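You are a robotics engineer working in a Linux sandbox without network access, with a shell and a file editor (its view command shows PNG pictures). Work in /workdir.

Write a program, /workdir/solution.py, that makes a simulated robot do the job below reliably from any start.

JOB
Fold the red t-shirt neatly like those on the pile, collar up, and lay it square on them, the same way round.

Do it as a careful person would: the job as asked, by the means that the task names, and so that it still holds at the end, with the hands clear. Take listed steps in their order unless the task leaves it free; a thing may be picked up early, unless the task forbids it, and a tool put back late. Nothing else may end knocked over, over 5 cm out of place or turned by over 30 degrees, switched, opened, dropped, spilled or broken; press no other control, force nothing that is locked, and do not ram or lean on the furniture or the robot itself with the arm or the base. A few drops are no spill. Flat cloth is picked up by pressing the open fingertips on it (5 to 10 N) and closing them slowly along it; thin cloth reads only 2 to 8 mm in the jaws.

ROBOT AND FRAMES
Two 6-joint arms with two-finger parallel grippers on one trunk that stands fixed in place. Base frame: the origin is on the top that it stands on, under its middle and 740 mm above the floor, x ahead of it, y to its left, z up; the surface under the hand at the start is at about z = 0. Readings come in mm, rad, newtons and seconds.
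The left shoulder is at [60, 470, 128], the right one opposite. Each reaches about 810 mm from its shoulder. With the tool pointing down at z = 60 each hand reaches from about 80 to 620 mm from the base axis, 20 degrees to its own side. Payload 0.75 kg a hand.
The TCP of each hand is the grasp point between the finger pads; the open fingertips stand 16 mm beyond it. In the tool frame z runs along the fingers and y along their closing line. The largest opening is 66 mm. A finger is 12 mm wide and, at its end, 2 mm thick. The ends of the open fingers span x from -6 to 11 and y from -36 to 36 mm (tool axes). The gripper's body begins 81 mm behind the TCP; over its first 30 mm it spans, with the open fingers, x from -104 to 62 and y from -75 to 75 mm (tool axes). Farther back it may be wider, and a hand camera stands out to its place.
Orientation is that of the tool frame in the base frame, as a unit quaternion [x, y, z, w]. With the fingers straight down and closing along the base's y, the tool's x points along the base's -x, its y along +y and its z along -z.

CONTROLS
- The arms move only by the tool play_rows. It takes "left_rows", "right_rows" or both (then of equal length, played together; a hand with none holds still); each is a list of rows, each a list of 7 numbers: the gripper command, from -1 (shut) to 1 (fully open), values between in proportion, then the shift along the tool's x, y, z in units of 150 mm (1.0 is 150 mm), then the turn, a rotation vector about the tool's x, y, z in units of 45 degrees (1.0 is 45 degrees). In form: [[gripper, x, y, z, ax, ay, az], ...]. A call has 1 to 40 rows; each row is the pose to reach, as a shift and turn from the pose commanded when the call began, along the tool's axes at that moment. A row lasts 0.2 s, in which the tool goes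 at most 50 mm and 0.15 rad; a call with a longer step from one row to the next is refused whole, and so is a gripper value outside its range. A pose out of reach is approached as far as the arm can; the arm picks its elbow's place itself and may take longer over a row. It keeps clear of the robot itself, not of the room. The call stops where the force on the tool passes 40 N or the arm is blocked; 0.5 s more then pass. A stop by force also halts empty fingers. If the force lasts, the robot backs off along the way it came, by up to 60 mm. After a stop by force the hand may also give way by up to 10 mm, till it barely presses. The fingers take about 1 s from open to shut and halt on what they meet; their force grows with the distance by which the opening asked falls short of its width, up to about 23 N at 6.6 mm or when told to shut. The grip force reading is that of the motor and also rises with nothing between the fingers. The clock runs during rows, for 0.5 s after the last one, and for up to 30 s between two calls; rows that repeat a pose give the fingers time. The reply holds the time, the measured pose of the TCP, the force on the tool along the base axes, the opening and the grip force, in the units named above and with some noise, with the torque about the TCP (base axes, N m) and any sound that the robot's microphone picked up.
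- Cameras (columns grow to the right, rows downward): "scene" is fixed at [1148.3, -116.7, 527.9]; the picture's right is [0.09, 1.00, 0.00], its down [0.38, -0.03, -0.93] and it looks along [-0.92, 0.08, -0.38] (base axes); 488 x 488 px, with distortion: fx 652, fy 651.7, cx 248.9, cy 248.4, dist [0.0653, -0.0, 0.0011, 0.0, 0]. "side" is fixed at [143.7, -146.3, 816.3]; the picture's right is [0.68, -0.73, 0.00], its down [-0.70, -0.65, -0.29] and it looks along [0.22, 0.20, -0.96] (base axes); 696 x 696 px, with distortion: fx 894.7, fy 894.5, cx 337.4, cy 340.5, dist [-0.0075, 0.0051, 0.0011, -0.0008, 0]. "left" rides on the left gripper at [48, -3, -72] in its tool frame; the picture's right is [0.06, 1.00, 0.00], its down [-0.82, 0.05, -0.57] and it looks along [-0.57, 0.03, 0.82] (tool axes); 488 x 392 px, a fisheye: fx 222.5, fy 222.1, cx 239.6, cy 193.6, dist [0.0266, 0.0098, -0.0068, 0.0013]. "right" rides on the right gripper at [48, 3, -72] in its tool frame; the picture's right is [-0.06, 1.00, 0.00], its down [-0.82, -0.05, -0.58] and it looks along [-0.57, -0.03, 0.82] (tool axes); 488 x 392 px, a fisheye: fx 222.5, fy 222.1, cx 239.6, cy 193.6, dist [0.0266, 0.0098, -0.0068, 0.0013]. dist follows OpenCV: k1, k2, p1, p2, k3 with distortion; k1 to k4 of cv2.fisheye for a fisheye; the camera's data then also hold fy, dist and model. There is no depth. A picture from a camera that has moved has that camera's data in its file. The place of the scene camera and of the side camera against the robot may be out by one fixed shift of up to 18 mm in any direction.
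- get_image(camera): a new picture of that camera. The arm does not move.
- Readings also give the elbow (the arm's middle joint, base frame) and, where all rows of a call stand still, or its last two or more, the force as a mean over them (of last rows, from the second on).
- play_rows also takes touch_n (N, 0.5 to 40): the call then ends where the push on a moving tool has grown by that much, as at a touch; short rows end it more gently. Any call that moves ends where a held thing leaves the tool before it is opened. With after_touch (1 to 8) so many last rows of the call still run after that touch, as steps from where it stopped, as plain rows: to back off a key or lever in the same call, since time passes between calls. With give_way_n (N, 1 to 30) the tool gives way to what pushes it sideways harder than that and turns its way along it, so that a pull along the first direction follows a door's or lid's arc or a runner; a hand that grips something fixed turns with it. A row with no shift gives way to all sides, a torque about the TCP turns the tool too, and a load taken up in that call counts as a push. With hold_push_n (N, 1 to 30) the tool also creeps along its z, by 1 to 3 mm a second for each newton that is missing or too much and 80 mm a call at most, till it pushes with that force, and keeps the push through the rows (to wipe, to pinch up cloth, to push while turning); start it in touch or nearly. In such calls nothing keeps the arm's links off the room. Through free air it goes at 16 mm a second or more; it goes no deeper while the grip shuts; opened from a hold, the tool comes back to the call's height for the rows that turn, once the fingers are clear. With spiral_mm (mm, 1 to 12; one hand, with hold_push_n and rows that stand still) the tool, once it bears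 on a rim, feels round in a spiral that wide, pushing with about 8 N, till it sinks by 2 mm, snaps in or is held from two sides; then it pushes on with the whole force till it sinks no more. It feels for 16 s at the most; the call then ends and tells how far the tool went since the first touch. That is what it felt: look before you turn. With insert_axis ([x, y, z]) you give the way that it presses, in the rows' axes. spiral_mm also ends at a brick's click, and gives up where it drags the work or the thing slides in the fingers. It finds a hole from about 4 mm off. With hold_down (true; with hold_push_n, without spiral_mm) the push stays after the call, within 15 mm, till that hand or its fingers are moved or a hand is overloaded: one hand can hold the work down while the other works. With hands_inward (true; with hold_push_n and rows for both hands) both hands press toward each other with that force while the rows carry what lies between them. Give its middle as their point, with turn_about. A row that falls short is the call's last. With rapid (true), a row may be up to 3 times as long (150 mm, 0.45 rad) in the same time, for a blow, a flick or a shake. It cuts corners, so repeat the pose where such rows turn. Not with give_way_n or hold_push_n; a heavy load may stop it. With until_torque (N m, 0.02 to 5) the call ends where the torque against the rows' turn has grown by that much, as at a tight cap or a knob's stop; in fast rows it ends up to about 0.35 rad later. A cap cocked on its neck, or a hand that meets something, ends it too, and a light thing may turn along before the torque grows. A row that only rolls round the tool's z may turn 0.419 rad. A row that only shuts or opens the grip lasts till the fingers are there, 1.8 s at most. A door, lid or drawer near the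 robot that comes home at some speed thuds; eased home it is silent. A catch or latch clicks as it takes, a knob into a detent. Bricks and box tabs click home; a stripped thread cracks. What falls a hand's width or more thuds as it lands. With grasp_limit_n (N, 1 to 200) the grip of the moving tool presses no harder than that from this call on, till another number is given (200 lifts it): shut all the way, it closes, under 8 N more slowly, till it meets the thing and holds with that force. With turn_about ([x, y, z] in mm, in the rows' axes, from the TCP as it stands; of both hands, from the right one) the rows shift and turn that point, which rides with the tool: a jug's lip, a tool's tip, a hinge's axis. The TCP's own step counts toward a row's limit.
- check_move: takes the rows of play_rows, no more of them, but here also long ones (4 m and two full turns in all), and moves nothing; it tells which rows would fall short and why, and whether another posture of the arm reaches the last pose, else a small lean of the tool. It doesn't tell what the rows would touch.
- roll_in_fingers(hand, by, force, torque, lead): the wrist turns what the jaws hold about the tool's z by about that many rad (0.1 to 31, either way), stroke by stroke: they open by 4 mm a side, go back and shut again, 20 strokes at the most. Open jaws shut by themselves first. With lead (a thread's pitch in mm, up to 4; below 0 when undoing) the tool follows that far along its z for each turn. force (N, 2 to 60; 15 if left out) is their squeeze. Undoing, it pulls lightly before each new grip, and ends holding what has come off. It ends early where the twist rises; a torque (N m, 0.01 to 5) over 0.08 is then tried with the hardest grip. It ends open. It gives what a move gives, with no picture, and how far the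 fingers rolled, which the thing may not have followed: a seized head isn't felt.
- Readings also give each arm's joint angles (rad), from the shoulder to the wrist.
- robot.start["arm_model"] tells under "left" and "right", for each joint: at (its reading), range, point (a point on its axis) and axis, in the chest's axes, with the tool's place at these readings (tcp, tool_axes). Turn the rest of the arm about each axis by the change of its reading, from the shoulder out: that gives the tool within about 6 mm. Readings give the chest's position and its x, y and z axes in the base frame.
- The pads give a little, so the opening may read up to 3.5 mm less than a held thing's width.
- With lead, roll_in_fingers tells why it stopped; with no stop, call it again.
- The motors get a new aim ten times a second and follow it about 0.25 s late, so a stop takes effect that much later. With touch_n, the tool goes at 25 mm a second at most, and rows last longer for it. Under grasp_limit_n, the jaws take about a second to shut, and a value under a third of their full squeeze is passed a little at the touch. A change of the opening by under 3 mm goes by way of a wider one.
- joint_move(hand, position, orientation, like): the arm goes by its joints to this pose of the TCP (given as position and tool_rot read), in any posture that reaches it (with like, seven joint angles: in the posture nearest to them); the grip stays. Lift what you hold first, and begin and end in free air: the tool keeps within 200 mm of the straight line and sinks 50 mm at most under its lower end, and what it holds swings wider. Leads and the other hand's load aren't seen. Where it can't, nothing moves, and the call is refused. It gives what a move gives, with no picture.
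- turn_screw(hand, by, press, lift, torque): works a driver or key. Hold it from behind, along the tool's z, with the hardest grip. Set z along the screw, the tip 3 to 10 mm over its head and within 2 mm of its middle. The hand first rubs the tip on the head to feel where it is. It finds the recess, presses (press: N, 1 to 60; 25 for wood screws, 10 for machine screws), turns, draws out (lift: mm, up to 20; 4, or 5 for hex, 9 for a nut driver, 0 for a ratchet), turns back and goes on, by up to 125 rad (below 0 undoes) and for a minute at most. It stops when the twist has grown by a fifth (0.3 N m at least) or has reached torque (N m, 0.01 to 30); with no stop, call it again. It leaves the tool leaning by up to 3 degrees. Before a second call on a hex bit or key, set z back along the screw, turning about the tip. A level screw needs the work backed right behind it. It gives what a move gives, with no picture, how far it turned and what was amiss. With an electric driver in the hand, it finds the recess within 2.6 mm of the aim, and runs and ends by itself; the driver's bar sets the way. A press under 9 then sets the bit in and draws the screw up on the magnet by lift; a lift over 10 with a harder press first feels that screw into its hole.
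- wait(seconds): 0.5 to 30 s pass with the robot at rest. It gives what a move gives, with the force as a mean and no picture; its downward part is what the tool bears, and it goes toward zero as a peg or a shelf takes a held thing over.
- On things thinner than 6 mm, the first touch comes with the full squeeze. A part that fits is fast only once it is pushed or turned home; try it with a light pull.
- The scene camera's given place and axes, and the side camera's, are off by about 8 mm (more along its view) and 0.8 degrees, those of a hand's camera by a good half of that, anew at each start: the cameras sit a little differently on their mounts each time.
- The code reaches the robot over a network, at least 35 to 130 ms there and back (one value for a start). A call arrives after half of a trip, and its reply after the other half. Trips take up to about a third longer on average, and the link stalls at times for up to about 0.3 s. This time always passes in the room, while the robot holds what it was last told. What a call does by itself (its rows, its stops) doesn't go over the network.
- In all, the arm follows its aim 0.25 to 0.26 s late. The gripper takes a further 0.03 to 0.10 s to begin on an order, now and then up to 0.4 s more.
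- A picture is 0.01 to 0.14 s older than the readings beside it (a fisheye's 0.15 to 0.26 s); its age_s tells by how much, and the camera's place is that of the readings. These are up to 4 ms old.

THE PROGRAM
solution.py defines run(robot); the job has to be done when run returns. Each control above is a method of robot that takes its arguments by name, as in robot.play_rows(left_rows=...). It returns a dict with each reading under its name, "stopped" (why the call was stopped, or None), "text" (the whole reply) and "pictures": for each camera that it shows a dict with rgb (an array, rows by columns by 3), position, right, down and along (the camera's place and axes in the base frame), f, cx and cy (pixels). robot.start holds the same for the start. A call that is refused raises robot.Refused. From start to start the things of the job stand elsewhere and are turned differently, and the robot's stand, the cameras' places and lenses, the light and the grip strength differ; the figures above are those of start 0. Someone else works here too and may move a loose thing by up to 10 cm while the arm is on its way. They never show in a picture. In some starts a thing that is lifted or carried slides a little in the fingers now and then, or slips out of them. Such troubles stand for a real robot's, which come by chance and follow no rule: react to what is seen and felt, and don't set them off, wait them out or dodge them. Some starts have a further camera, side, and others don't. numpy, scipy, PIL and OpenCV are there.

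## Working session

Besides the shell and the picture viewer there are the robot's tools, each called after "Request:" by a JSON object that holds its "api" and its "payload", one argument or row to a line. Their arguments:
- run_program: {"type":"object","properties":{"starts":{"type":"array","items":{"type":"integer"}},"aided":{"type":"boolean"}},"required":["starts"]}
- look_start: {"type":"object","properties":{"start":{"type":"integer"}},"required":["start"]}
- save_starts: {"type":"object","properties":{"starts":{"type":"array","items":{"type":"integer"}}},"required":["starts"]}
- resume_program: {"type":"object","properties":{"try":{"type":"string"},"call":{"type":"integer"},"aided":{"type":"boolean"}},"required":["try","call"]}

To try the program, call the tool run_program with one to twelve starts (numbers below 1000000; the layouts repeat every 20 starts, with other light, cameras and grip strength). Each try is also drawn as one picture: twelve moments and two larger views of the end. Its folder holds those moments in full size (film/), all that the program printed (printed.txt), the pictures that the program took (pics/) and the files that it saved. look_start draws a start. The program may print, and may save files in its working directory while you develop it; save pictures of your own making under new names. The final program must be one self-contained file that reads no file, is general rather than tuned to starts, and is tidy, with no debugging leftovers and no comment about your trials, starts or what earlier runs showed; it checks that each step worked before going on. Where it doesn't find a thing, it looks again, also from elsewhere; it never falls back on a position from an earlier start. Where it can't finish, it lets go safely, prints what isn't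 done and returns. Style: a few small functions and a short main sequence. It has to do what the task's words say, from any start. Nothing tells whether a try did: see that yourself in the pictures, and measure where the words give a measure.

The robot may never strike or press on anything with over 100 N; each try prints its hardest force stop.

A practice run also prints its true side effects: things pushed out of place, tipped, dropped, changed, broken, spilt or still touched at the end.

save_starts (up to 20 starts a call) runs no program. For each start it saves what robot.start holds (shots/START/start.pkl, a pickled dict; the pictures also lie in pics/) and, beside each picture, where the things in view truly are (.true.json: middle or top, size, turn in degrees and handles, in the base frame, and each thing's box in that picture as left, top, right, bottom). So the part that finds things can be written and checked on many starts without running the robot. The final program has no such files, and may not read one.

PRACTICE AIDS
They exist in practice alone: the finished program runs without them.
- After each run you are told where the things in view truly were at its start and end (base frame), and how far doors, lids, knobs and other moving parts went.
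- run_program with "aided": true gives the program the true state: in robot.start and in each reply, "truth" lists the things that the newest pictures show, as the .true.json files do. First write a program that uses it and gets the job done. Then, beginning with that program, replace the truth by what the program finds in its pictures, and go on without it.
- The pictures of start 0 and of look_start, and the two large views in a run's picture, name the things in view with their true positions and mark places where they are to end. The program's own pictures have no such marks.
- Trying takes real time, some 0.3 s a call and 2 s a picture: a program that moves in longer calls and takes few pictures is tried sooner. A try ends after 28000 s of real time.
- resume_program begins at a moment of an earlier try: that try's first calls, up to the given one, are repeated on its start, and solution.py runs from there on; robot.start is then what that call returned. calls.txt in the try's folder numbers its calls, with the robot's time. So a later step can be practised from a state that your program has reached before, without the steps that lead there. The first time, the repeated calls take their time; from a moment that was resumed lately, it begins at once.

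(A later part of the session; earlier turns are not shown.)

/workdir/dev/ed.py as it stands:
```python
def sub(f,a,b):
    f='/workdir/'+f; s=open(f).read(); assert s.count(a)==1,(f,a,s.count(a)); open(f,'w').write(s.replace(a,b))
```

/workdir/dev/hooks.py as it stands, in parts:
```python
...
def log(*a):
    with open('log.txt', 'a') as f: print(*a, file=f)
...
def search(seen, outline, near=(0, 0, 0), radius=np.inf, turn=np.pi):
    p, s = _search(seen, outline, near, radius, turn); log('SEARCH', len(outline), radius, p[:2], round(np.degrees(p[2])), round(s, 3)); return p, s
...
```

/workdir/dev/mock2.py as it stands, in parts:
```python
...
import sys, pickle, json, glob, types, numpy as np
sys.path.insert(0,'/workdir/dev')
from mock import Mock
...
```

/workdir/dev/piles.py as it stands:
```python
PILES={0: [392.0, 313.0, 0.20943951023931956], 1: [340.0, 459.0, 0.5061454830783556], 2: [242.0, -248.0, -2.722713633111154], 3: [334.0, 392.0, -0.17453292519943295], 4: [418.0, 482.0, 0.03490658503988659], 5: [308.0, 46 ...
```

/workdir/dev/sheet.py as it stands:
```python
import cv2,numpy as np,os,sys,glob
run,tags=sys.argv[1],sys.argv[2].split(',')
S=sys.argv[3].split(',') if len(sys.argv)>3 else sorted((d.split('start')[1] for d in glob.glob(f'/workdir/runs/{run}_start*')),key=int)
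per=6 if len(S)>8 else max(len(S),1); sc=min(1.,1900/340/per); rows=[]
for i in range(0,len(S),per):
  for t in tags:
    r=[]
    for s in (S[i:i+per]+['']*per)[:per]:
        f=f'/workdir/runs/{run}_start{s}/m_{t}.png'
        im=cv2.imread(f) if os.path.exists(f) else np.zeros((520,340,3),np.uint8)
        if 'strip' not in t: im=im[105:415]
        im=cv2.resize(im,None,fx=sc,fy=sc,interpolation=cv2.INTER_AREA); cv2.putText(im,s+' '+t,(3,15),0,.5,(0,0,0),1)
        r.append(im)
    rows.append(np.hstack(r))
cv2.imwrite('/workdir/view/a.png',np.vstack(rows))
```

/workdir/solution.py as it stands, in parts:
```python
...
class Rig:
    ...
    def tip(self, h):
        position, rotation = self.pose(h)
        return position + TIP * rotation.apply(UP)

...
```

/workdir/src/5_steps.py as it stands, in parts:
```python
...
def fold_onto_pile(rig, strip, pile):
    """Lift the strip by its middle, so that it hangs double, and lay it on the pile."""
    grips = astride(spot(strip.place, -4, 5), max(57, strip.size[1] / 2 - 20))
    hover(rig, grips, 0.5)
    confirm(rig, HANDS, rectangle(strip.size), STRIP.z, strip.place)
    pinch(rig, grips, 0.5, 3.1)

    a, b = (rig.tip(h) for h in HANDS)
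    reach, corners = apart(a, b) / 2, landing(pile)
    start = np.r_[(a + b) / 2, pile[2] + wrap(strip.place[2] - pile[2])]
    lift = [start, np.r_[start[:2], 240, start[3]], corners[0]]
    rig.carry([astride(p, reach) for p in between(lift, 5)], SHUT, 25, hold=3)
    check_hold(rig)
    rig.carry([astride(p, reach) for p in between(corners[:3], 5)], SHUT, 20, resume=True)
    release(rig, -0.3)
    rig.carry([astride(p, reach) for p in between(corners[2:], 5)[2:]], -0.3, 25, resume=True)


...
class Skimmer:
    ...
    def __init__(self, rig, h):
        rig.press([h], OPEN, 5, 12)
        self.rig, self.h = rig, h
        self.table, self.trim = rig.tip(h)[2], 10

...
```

```bash
cd /workdir && mkdir -p bak && python3 - <<'E'
import sys; sys.path.insert(0,'dev')
from ed import sub
sub('src/5_steps.py','rig.tip(h)[2], 10','rig.tip(h)[2], 11')
E
cat src/*.py > bak/v_a.py
python3 - <<'E'
import sys; sys.path.insert(0,'/workdir/dev')
from ed import sub
sub('src/5_steps.py','max(57, strip.size[1] / 2 - 20)','max(57, strip.size[1] / 2 - 12)')
E
cat > dev/stat.py <<'E'
import sys,glob,re,numpy as np,ast
for run in sys.argv[1:]:
    rows=[]
    for d in sorted(glob.glob(f'/workdir/runs/{run}_start*'),key=lambda d:int(d.split('start')[1])):
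        L=open(d+'/log.txt').read(); s=d.split('start')[1]
        st=L.split('STEP stack')[-1].split('STEP check_stack')[0]
        ms=re.findall(r'MEAS strip \[.*?\] \S+ \[(.*?)\] \[(.*?)\]',st)
        w=[(float(a),float(b)) for a,b in re.findall(r'w=(\S+) \| r .*? w=(\S+)',st) if float(a)<15 and float(b)<15]
        T=[l for l in L.splitlines() if l.startswith('TRUE')]
        M=re.findall(r'MEAS packet \[.*?\] \S+ \[(.*?)\]',L)
        o=f'{s} strip {ms[-1][0] if ms else None} pinch {w[:-2]} held {w[-1:]} meas {M[-1] if M else None}'
        if T:
            t=T[-1]; c=np.array(ast.literal_eval(re.search(r'corners (\[\[.*\]\])',t).group(1)))
            p=np.array(re.search(r'packet \[(.*?)\]',t).group(1).split(),float); top=float(re.search(r'top (\S+)',t).group(1)); lo=re.search(r'lower \[(.*?)\]',t).group(1)
            n=c[c[:,0]<0]; f=c[c[:,0]>0]
            rows.append([*p,top,np.ptp(n[:,1]),np.ptp(f[:,1]),n[:,1].min(),n[:,1].max(),float(t.split()[-1])])
            o+=f' | mid {p} top {top} wide {np.ptp(n[:,1])}/{np.ptp(f[:,1])} sh {n[:,1].min()},{n[:,1].max()} open {t.split()[-1]} lower {lo}'
        print(o, 'STOP' if 'stopped' in L else '')
    if rows: print(run,'mean',np.mean(rows,0).round(2),'max',np.max(rows,0))
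E
python3 dev/stat.py 029; cat src/*.py dev/hooks.py > solution.py; python3 dev/mock2.py 0 3 7 2>&1 | tail
```

```text
100 strip 434.2 153.9 pinch [(6.1, 6.3)] held [(6.2, 4.9)] meas 213.4 186.5 | mid [5. 3.] top 81.0 wide 176/154 sh -73,103 open 0.26 lower -3. -5. 
101 strip 431.4 160.7 pinch [(4.5, 6.2)] held [(4.3, 5.3)] meas 210.3 187.  | mid [6. 6.] top 84.0 wide 220/152 sh -101,119 open 0.27 lower 3. 4. STOP
102 strip 428.7 165.9 pinch [(4.6, 6.9)] held [(4.4, 6.7)] meas 203.9 183.5 | mid [17.  6.] top 81.0 wide 192/167 sh -88,104 open 0.25 lower  2. 10. 
103 strip 441.5 146.3 pinch [(4.6, 6.2)] held [(4.6, 4.9)] meas 222.1 171.2 | mid [12. 14.] top 90.0 wide 167/136 sh -78,89 open 0.25 lower 1. 6. 
104 strip 446.  156.9 pinch [(3.9, 6.4)] held [(3.9, 6.4)] meas 221.  177.9 | mid [9. 8.] top 89.0 wide 171/156 sh -87,84 open 0.25 lower 0. 2. 
105 strip 438.6 149.6 pinch [(4.7, 5.0)] held [(4.6, 4.9)] meas 213.6 178.7 | mid [ 2. 10.] top 83.0 wide 174/148 sh -77,97 open 0.25 lower  3. -1. 
106 strip 437.  159.6 pinch [(3.8, 7.6)] held [(3.9, 7.6)] meas 217.9 174.  | mid [9. 9.] top 89.0 wide 185/155 sh -89,96 open 0.26 lower 3. 0. 
107 strip 445.2 148.1 pinch [(5.1, 6.7)] held [(5.1, 6.3)] meas 221.3 165.6 | mid [9. 7.] top 89.0 wide 166/142 sh -79,87 open 0.24 lower -0.  9. 
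108 strip 433.8 157.2 pinch [(5.6, 4.7)] held [(5.6, 4.4)] meas 220.7 179.  | mid [8. 1.] top 83.0 wide 198/158 sh -95,103 open 0.27 lower -3. -1. 
109 strip 435.1 155.5 pinch [(6.5, 6.6)] held [(4.9, 4.7)] meas 217.2 177.8 | mid [ 5. 12.] top 83.0 wide 179/147 sh -84,95 open 0.26 lower 1. 0. 
110 strip 441.  157.1 pinch [(6.1, 6.5)] held [(5.3, 6.4)] meas 225.8 184.8 | mid [ 9. 10.] top 78.0 wide 180/147 sh -72,108 open 0.27 lower -3. -1. 
111 strip 439.2 158.3 pinch [(4.0, 6.5)] held [(3.7, 6.1)] meas 225.3 182.5 | mid [11. 10.] top 89.0 wide 192/150 sh -90,102 open 0.26 lower -1.  6. 
029 mean [  8.5    8.    84.92 183.33 151.   -84.42  98.92   0.26] max [ 17.    14.    90.   220.   167.   -72.   119.     0.27]
layout 0 calls 53 rows 459 side -1 left [-20.   0.] [20.  0.] stage [384. 153.] -17 stay
layout 3 calls 50 rows 439 side -1 left [0. 0.] [0. 5.] stage [303. 215.] -10 stay
layout 7 calls 50 rows 459 side -1 left [ 0. 10.] [ 0. 25.] stage [300. 217.] -17 stay
```

Request:
{"api": "run_program", "payload": {
  "starts": [100,101,102,103,104,105,106,107,108,109,110,111],
  "aided": true
}}

```text
start 100: the program ran to its end; ended at 183 s after 99 calls; force stops 3, the hardest at 50 N; side effects: none; picture: runs/034_start100/film.png
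truly, at the start (base frame, mm): red t-shirt middle [323.0, -59.0, 2.0], its own corners (two of the hem, then the upper outer ends) [[548.0, -233.0, 2.0], [560.0, 99.0, 2.0], [217.0, 198.0, 3.0], [199.0, -307.0, 3.0]], the middle of its top edge [120.0, -51.0, 2.0], 100% lying open; folded red t-shirt middle [391.0, 313.0, 31.0], turned 102.0 degrees; folded red t-shirt middle [389.0, 315.0, 10.0], turned 99.0 degrees
truly, at the end (base frame, mm): red t-shirt middle [426.0, 333.0, 55.0], its own corners (two of the hem, then the upper outer ends) [[341.0, 292.0, 45.0], [325.0, 398.0, 49.0], [351.0, 292.0, 56.0], [367.0, 315.0, 52.0]], the middle of its top edge [316.0, 323.0, 43.0], 28% lying open; folded red t-shirt middle [425.0, 330.0, 31.0], turned 98.0 degrees; folded red t-shirt middle [420.0, 320.0, 10.0], turned 99.0 degrees
Trying again: stopped in row 2 (left hand): the force on the tool passed its limit at 47 N (the readings are from after the stop); the commanded pose is now the measured one.
Trying again: stopped in row 2 (left hand): the force on the tool passed its limit at 46 N (the readings are from after the stop); the commanded pose is now the measured one.
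Not done: the pile is not back in its place; stopped in row 2 (left hand): the force on the tool passed its limit at 50 N (the readings are from after the stop); the commanded pose is now the measured one.

start 101: the program ran to its end; ended at 164 s after 85 calls; force stops 0; side effects: none; picture: runs/034_start101/film.png
truly, at the start (base frame, mm): red t-shirt middle [271.0, 11.0, 2.0], its own corners (two of the hem, then the upper outer ends) [[497.0, -162.0, 2.0], [507.0, 171.0, 2.0], [164.0, 267.0, 3.0], [149.0, -238.0, 3.0]], the middle of its top edge [68.0, 17.0, 2.0], 100% lying open; folded red t-shirt middle [340.0, 459.0, 31.0], turned 119.0 degrees; folded red t-shirt middle [338.0, 470.0, 10.0], turned 116.0 degrees
truly, at the end (base frame, mm): red t-shirt middle [330.0, 456.0, 55.0], its own corners (two of the hem, then the upper outer ends) [[275.0, 373.0, 49.0], [217.0, 502.0, 2.0], [262.0, 410.0, 46.0], [260.0, 457.0, 59.0]], the middle of its top edge [249.0, 390.0, 43.0], 28% lying open; folded red t-shirt middle [336.0, 452.0, 31.0], turned 123.0 degrees; folded red t-shirt middle [338.0, 457.0, 10.0], turned 122.0 degrees

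start 102: the program ran to its end; ended at 99 s after 46 calls; force stops 0; side effects: none; picture: runs/034_start102/film.png
truly, at the start (base frame, mm): red t-shirt middle [244.0, 203.0, 2.0], its own corners (two of the hem, then the upper outer ends) [[-11.0, 331.0, 2.0], [42.0, 2.0, 2.0], [397.0, -28.0, 3.0], [317.0, 470.0, 3.0]], the middle of its top edge [444.0, 235.0, 2.0], 100% lying open; folded red t-shirt middle [242.0, -248.0, 31.0], turned -66.0 degrees; folded red t-shirt middle [244.0, -258.0, 10.0], turned -69.0 degrees
truly, at the end (base frame, mm): red t-shirt middle [234.0, -243.0, 56.0], its own corners (two of the hem, then the upper outer ends) [[281.0, -136.0, 45.0], [365.0, -324.0, 37.0], [290.0, -187.0, 57.0], [272.0, -207.0, 47.0]], the middle of its top edge [312.0, -188.0, 44.0], 30% lying open; folded red t-shirt middle [242.0, -248.0, 31.0], turned -66.0 degrees; folded red t-shirt middle [244.0, -258.0, 10.0], turned -69.0 degrees

start 103: the program ran to its end; ended at 159 s after 85 calls; force stops 0; side effects: none; picture: runs/034_start103/film.png
truly, at the start (base frame, mm): red t-shirt middle [269.0, 44.0, 2.0], its own corners (two of the hem, then the upper outer ends) [[480.0, -148.0, 2.0], [518.0, 183.0, 2.0], [184.0, 308.0, 3.0], [126.0, -194.0, 3.0]], the middle of its top edge [67.0, 67.0, 2.0], 100% lying open; folded red t-shirt middle [333.0, 392.0, 31.0], turned 80.0 degrees; folded red t-shirt middle [337.0, 405.0, 10.0], turned 78.0 degrees
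truly, at the end (base frame, mm): red t-shirt middle [343.0, 397.0, 59.0], its own corners (two of the hem, then the upper outer ends) [[244.0, 379.0, 45.0], [263.0, 467.0, 45.0], [290.0, 372.0, 51.0], [281.0, 453.0, 66.0]], the middle of its top edge [234.0, 398.0, 43.0], 26% lying open; folded red t-shirt middle [337.0, 387.0, 31.0], turned 85.0 degrees; folded red t-shirt middle [339.0, 395.0, 10.0], turned 83.0 degrees

start 104: the program ran to its end; ended at 143 s after 74 calls; force stops 0; side effects: none; picture: runs/034_start104/film.png
truly, at the start (base frame, mm): red t-shirt middle [267.0, 97.0, 2.0], its own corners (two of the hem, then the upper outer ends) [[486.0, -86.0, 2.0], [510.0, 246.0, 2.0], [170.0, 356.0, 3.0], [135.0, -147.0, 3.0]], the middle of its top edge [64.0, 111.0, 2.0], 100% lying open; folded red t-shirt middle [418.0, 482.0, 31.0], turned 92.0 degrees; folded red t-shirt middle [419.0, 490.0, 10.0], turned 90.0 degrees
truly, at the end (base frame, mm): red t-shirt middle [440.0, 501.0, 58.0], its own corners (two of the hem, then the upper outer ends) [[344.0, 456.0, 49.0], [370.0, 579.0, 45.0], [370.0, 506.0, 45.0], [381.0, 545.0, 59.0]], the middle of its top edge [325.0, 482.0, 43.0], 28% lying open; folded red t-shirt middle [436.0, 493.0, 31.0], turned 90.0 degrees; folded red t-shirt middle [434.0, 494.0, 10.0], turned 90.0 degrees

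start 105: the program ran to its end; ended at 144 s after 74 calls; force stops 0; side effects: none; picture: runs/034_start105/film.png
truly, at the start (base frame, mm): red t-shirt middle [262.0, 25.0, 2.0], its own corners (two of the hem, then the upper outer ends) [[512.0, -113.0, 2.0], [472.0, 218.0, 2.0], [118.0, 262.0, 3.0], [178.0, -239.0, 3.0]], the middle of its top edge [60.0, 1.0, 2.0], 100% lying open; folded red t-shirt middle [308.0, 460.0, 31.0], turned 61.0 degrees; folded red t-shirt middle [315.0, 462.0, 10.0], turned 59.0 degrees
truly, at the end (base frame, mm): red t-shirt middle [327.0, 467.0, 59.0], its own corners (two of the hem, then the upper outer ends) [[237.0, 496.0, 46.0], [282.0, 555.0, 47.0], [270.0, 459.0, 50.0], [304.0, 529.0, 66.0]], the middle of its top edge [234.0, 527.0, 43.0], 25% lying open; folded red t-shirt middle [311.0, 467.0, 31.0], turned 59.0 degrees; folded red t-shirt middle [314.0, 464.0, 10.0], turned 59.0 degrees

start 106: the program ran to its end; ended at 145 s after 74 calls; force stops 0; side effects: none; picture: runs/034_start106/film.png
truly, at the start (base frame, mm): red t-shirt middle [285.0, 27.0, 2.0], its own corners (two of the hem, then the upper outer ends) [[512.0, -145.0, 2.0], [521.0, 188.0, 2.0], [177.0, 282.0, 3.0], [164.0, -222.0, 3.0]], the middle of its top edge [82.0, 33.0, 2.0], 100% lying open; folded red t-shirt middle [319.0, 549.0, 31.0], turned 71.0 degrees
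truly, at the end (base frame, mm): red t-shirt middle [338.0, 553.0, 55.0], its own corners (two of the hem, then the upper outer ends) [[223.0, 541.0, 47.0], [290.0, 640.0, 53.0], [290.0, 600.0, 47.0], [278.0, 603.0, 54.0]], the middle of its top edge [225.0, 575.0, 44.0], 29% lying open; folded red t-shirt middle [334.0, 556.0, 31.0], turned 69.0 degrees; folded red t-shirt middle [337.0, 555.0, 10.0], turned 69.0 degrees

start 107: the program ran to its end; ended at 142 s after 74 calls; force stops 0; side effects: none; picture: runs/034_start107/film.png
truly, at the start (base frame, mm): red t-shirt middle [304.0, 62.0, 2.0], its own corners (two of the hem, then the upper outer ends) [[542.0, -94.0, 2.0], [528.0, 238.0, 2.0], [178.0, 309.0, 3.0], [200.0, -195.0, 3.0]], the middle of its top edge [101.0, 53.0, 2.0], 100% lying open; folded red t-shirt middle [346.0, 432.0, 31.0], turned 83.0 degrees; folded red t-shirt middle [348.0, 447.0, 10.0], turned 80.0 degrees
truly, at the end (base frame, mm): red t-shirt middle [357.0, 452.0, 58.0], its own corners (two of the hem, then the upper outer ends) [[264.0, 437.0, 50.0], [300.0, 511.0, 46.0], [286.0, 456.0, 44.0], [291.0, 499.0, 54.0]], the middle of its top edge [250.0, 460.0, 43.0], 27% lying open; folded red t-shirt middle [350.0, 441.0, 31.0], turned 81.0 degrees; folded red t-shirt middle [350.0, 450.0, 10.0], turned 81.0 degrees

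start 108: the program ran to its end; ended at 132 s after 70 calls; force stops 0; side effects: none; picture: runs/034_start108/film.png
truly, at the start (base frame, mm): red t-shirt middle [266.0, -91.0, 2.0], its own corners (two of the hem, then the upper outer ends) [[538.0, -178.0, 2.0], [435.0, 139.0, 2.0], [79.0, 114.0, 3.0], [235.0, -366.0, 3.0]], the middle of its top edge [73.0, -154.0, 2.0], 100% lying open; folded red t-shirt middle [268.0, 295.0, 31.0], turned 94.0 degrees; folded red t-shirt middle [266.0, 301.0, 10.0], turned 92.0 degrees
truly, at the end (base frame, mm): red t-shirt middle [283.0, 310.0, 56.0], its own corners (two of the hem, then the upper outer ends) [[184.0, 261.0, 47.0], [197.0, 377.0, 43.0], [217.0, 258.0, 61.0], [238.0, 346.0, 48.0]], the middle of its top edge [172.0, 304.0, 43.0], 27% lying open; folded red t-shirt middle [279.0, 304.0, 31.0], turned 93.0 degrees; folded red t-shirt middle [276.0, 304.0, 10.0], turned 92.0 degrees

start 109: the program ran to its end; ended at 141 s after 74 calls; force stops 0; side effects: none; picture: runs/034_start109/film.png
truly, at the start (base frame, mm): red t-shirt middle [258.0, -15.0, 2.0], its own corners (two of the hem, then the upper outer ends) [[497.0, -171.0, 2.0], [481.0, 162.0, 2.0], [131.0, 231.0, 3.0], [155.0, -273.0, 3.0]], the middle of its top edge [55.0, -25.0, 2.0], 100% lying open; folded red t-shirt middle [344.0, 394.0, 31.0], turned 70.0 degrees; folded red t-shirt middle [350.0, 398.0, 10.0], turned 68.0 degrees
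truly, at the end (base frame, mm): red t-shirt middle [366.0, 407.0, 57.0], its own corners (two of the hem, then the upper outer ends) [[269.0, 429.0, 48.0], [309.0, 480.0, 44.0], [292.0, 412.0, 51.0], [333.0, 473.0, 65.0]], the middle of its top edge [260.0, 443.0, 43.0], 26% lying open; folded red t-shirt middle [357.0, 396.0, 31.0], turned 69.0 degrees; folded red t-shirt middle [359.0, 397.0, 10.0], turned 69.0 degrees

start 110: the program ran to its end; ended at 161 s after 85 calls; force stops 0; side effects: none; picture: runs/034_start110/film.png
truly, at the start (base frame, mm): red t-shirt middle [266.0, 60.0, 2.0], its own corners (two of the hem, then the upper outer ends) [[503.0, -99.0, 2.0], [492.0, 234.0, 2.0], [143.0, 308.0, 3.0], [160.0, -196.0, 3.0]], the middle of its top edge [63.0, 53.0, 2.0], 100% lying open; folded red t-shirt middle [366.0, 451.0, 31.0], turned 96.0 degrees; folded red t-shirt middle [364.0, 456.0, 10.0], turned 94.0 degrees
truly, at the end (base frame, mm): red t-shirt middle [365.0, 464.0, 59.0], its own corners (two of the hem, then the upper outer ends) [[295.0, 423.0, 43.0], [290.0, 510.0, 46.0], [309.0, 457.0, 46.0], [292.0, 483.0, 45.0]], the middle of its top edge [256.0, 451.0, 43.0], 28% lying open; folded red t-shirt middle [363.0, 456.0, 31.0], turned 96.0 degrees; folded red t-shirt middle [359.0, 453.0, 10.0], turned 95.0 degrees

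start 111: the program ran to its end; ended at 139 s after 74 calls; force stops 0; side effects: none; picture: runs/034_start111/film.png
truly, at the start (base frame, mm): red t-shirt middle [262.0, 60.0, 2.0], its own corners (two of the hem, then the upper outer ends) [[491.0, -109.0, 2.0], [495.0, 224.0, 2.0], [150.0, 314.0, 3.0], [144.0, -191.0, 3.0]], the middle of its top edge [59.0, 63.0, 2.0], 100% lying open; folded red t-shirt middle [327.0, 384.0, 31.0], turned 79.0 degrees; folded red t-shirt middle [330.0, 396.0, 10.0], turned 76.0 degrees
truly, at the end (base frame, mm): red t-shirt middle [349.0, 396.0, 57.0], its own corners (two of the hem, then the upper outer ends) [[255.0, 393.0, 47.0], [277.0, 474.0, 45.0], [289.0, 400.0, 48.0], [298.0, 464.0, 66.0]], the middle of its top edge [238.0, 402.0, 43.0], 26% lying open; folded red t-shirt middle [338.0, 391.0, 31.0], turned 78.0 degrees; folded red t-shirt middle [341.0, 397.0, 10.0], turned 77.0 degrees
```

```bash
cd /workdir; python3 dev/stat.py 034; python3 dev/sheet.py 034 strip0,packet0; awk '/STEP fetch_pile/{f=1} /STEP stack/{f=0} /STEP return/{f=1} f' runs/034_start100/log.txt | cut -c1-130 | grep -v SEARCH
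```

```text
100 strip 434.6 156.4 pinch [(4.3, 3.7)] held [(4.4, 3.7)] meas 217.6 194.1 | mid [1. 3.] top 78.0 wide 201/150 sh -98,103 open 0.28 lower -6. -9. STOP
101 strip 433.4 152.3 pinch [(3.8, 6.4)] held [(3.6, 6.5)] meas 212.3 187.2 | mid [-3.  7.] top 77.0 wide 203/150 sh -99,104 open 0.28 lower 4. 3. 
102 strip 442.8 145.4 pinch [(3.4, 3.7)] held [(3.7, 3.5)] meas 207.4 194.9 | mid [ 5. -8.] top 81.0 wide 253/143 sh -134,119 open 0.3 lower  2. 10. 
103 strip 437.2 157.9 pinch [(3.6, 4.3)] held [(3.5, 4.0)] meas 218.7 181.3 | mid [ 5. 10.] top 91.0 wide 183/154 sh -87,96 open 0.26 lower 1. 8. 
104 strip 440.3 165.8 pinch [(3.4, 6.0)] held [(3.5, 5.9)] meas 223.1 196.1 | mid [4. 8.] top 83.0 wide 221/156 sh -105,116 open 0.28 lower -2.  1. 
105 strip 433.3 152.4 pinch [(5.0, 4.3)] held [(4.9, 3.8)] meas 218.2 167.3 | mid [14.  8.] top 86.0 wide 144/143 sh -78,66 open 0.25 lower  4. -1. 
106 strip 433.6 172.  pinch [(4.0, 6.4)] held [(3.8, 5.3)] meas 226.9 178.3 | mid [ 5. -1.] top 87.0 wide 219/162 sh -109,110 open 0.29 lower 3. 0. 
107 strip 441.2 151.6 pinch [(5.3, 7.7)] held [(5.2, 7.1)] meas 219.8 175.2 | mid [ 5. 12.] top 90.0 wide 198/141 sh -96,102 open 0.27 lower -1.  9. 
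108 strip 432.2 155.7 pinch [(4.5, 4.7)] held [(4.1, 3.8)] meas 220.7 188.5 | mid [4. 6.] top 82.0 wide 194/149 sh -92,102 open 0.27 lower -3.  0. 
109 strip 441.9 153.2 pinch [(3.6, 4.6)] held [(3.5, 4.2)] meas 218.2 182.2 | mid [ 4. 13.] top 86.0 wide 191/147 sh -80,111 open 0.26 lower 2. 2. 
110 strip 438.8 157.4 pinch [(4.7, 4.8)] held [(4.6, 4.3)] meas 218.3 190.5 | mid [3. 8.] top 90.0 wide 211/164 sh -102,109 open 0.28 lower -4. -3. 
111 strip 438.6 157.1 pinch [(4.6, 4.7)] held [(4.4, 4.3)] meas 226.1 178.  | mid [10.  7.] top 80.0 wide 186/145 sh -98,88 open 0.26 lower 2. 6. 
034 mean [  4.75   6.08  84.25 200.33 150.33 -98.17 102.17   0.27] max [ 14.   13.   91.  253.  164.  -78.  119.    0.3]
STEP fetch_pile 29
#30 t=51.7 real=328 | l [318. 296. 310.] F=[-5.  3. -4.] w=65.8 | r [ 248. -272.  228.] F=[-0. -0.  0.] w=66.0  
MEAS pile [393.6 311.6] 12.0 [204.8 173.4] [34. -2.]
STAGE [394. 312.] 12 -> [385. 152.] -18
#32 t=57.7 real=335 | l [383. 456. 134.] F=[-0. -0.  3.] w=65.8 | r [ 249. -271.  223.] F=[-1. -1.  0.] w=66.0  
#34 t=59.9 real=339 | l [382. 455.  15.] F=[ 0. -0.  3.] w=65.8  
#35 t=62.9 real=341 | l [382. 453.   1.] F=[ 2.  1. -0.] w=65.8  
#36 t=63.8 real=342 | l [381. 427.   9.] F=[ 0.  0. -5.] w=65.8  
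#37 t=64.6 real=343 | l [386. 412.  12.] F=[-4.  2.  0.] w=65.8  
#38 t=65.8 real=344 | l [405. 368.   9.] F=[-5.  1.  1.] w=65.8  
#39 t=66.7 real=346 | l [418. 326.   6.] F=[-5.  2.  1.] w=65.8  
#40 t=67.7 real=348 | l [425. 282.   6.] F=[-5.  2.  1.] w=65.8  
#41 t=68.7 real=349 | l [427. 237.   6.] F=[-5.  3.  1.] w=65.8  
#42 t=70.6 real=352 | l [439. 271. 108.] F=[ 0. -0. -3.] w=65.8  
#43 t=74.8 real=355 | l [290. 185. 309.] F=[-4.  6. -6.] w=65.8 | r [ 249. -271.  222.] F=[-4. -3. -3.] w=66.0  
MEAS pile [374.9 147.4] -14.8 [205.8 174. ] [35. -4.]
STAGE [375. 147.] -15 -> [375. 147.] -15
STEP return_pile 58
#59 t=108.3 real=650 | l [278. 178. 317.] F=[-4.  6. -6.] w=66.0 | r [ 248. -272.  228.] F=[-1. -0.  2.] w=65.6  
MEAS packet [368.9 143.7] -18.6 [218.5 187.1] [38. 10.]
TRUE packet upper [376.0, 149.0] -15.0 lower [ 2. 10.] packet [-1. -1.] top 78.0 neck [-109.    3.] corners [[-87, -102], [98, -75
#61 t=112.8 real=655 | l [322.   9. 130.] F=[-4.  7. -2.] w=66.0 | r [ 249. -271.  222.] F=[-2. -3. -3.] w=65.6  
#63 t=114.8 real=659 | l [324.   5.  16.] F=[-1.  2.  1.] w=66.0  
#64 t=117.7 real=662 | l [325.   7.   1.] F=[-1.  5.  3.] w=65.8  
#65 t=118.9 real=669 | l [330.  37.   1.] F=[  5. -11.  -1.] w=66.0  
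#66 t=119.7 real=683 | l [335.  52.   4.] F=[ 6. -9. -2.] w=66.0  
#67 t=120.8 real=706 | l [361.  92.   6.] F=[ 5. -9. -1.] w=66.0  
#68 t=122.0 real=723 | l [389. 130.   7.] F=[ 5. -7. -2.] w=66.0  
#69 t=123.3 real=741 | l [419. 174.   6.] F=[ 7. -8. -3.] w=66.0  
#70 t=124.7 real=760 | l [437. 225.   6.] F=[ 7. -6. -2.] w=66.0  
#71 t=126.7 real=767 | l [445. 191. 106.] F=[ 2. -1. -3.] w=66.0  
#72 t=130.9 real=770 | l [320. 298. 329.] F=[ 1. -1. -2.] w=66.0 | r [ 250. -271.  223.] F=[-0. -0. -1.] w=65.6  
MEAS packet [422.6 324.4] 4.9 [216.9 192.3] [38. 13.]
TRUE packet upper [425.0, 330.0] 8.0 lower [-6. -9.] packet [1. 3.] top 78.0 neck [-109.    8.] corners [[-89, 103], [-88, -98], [
#74 t=134.4 real=775 | l [582. 362. 140.] F=[-12.   2.  -2.] w=66.0 | r [ 250. -269.  223.] F=[ 0. -0.  0.] w=65.6  
#76 t=136.7 real=778 | l [582. 364.  13.] F=[-9.  2.  1.] w=66.0  
#77 t=139.7 real=781 | l [580. 364. -21.] F=[2. 0. 2.] w=66.0  
#78 t=140.8 real=782 | l [576. 363. -19.] F=[-10.   2.   0.] w=66.0 stopped in row 2 (left hand): the force on the tool passed its
#79 t=142.0 real=782 | l [582. 363.  39.] F=[-2.  1. -3.] w=66.0  
#80 t=145.5 real=785 | l [252. 268. 230.] F=[ 3. -2.  0.] w=66.0 | r [ 251. -270.  223.] F=[1. 1. 1.] w=65.6  
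#81 t=148.8 real=788 | l [322. 317. 319.] F=[-6.  2. -5.] w=66.0 | r [ 250. -270.  223.] F=[ 1.  0. -0.] w=65.6  
MEAS packet [421.9 324.4] 1.2 [215.3 193. ] [38. 13.]
TRUE packet upper [425.0, 330.0] 8.0 lower [-6. -9.] packet [1. 3.] top 78.0 neck [-109.    8.] corners [[-89, 103], [-88, -98], [
#83 t=152.2 real=791 | l [583. 354. 128.] F=[-13.   2.  -3.] w=66.0 | r [ 250. -270.  224.] F=[3. 3. 1.] w=65.6  
#85 t=154.2 real=794 | l [584. 355.  14.] F=[-12.   2.  -1.] w=66.0  
#86 t=157.2 real=796 | l [581. 355. -22.] F=[ 3. -0.  2.] w=66.0  
#87 t=158.3 real=797 | l [577. 357. -22.] F=[-9.  2.  0.] w=66.0 stopped in row 2 (left hand): the force on the tool passed its li
#88 t=159.5 real=797 | l [585. 355.  42.] F=[-9.  2. -1.] w=66.0  
#89 t=163.0 real=799 | l [253. 267. 226.] F=[ 4. -4.  2.] w=66.0 | r [ 250. -270.  224.] F=[2. 0. 0.] w=65.6  
#90 t=166.2 real=802 | l [320. 324. 318.] F=[-5.  3. -5.] w=66.0 | r [ 251. -270.  223.] F=[1. 2. 1.] w=65.6  
MEAS packet [422.2 324.7] 4.6 [217.6 194.1] [37. 12.]
TRUE packet upper [425.0, 330.0] 8.0 lower [-6. -9.] packet [1. 3.] top 78.0 neck [-109.    8.] corners [[-89, 103], [-88, -98], [
#92 t=169.8 real=805 | l [582. 365. 129.] F=[-13.   2.  -3.] w=66.0 | r [ 250. -270.  223.] F=[ 2.  2. -1.] w=65.6  
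#94 t=172.0 real=807 | l [584. 364.  16.] F=[-6.  0.  2.] w=66.0  
#95 t=174.9 real=810 | l [579. 364. -19.] F=[ 2. -1.  2.] w=66.0  
#96 t=176.1 real=810 | l [576. 364. -17.] F=[-10.   2.   0.] w=66.0 stopped in row 2 (left hand): the force on the tool passed its
#97 t=177.3 real=811 | l [584. 364.  44.] F=[-5.  1. -2.] w=66.0  
#98 t=180.7 real=813 | l [251. 266. 229.] F=[ 4. -3.  2.] w=66.0 | r [ 250. -270.  224.] F=[ 0.  0. -0.] w=65.6  
#99 t=182.9 real=814 | l [249. 271. 224.] F=[ 4. -4.  3.] w=66.0 | r [ 250. -270.  223.] F=[ 0. -1. -1.] w=65.6  
```

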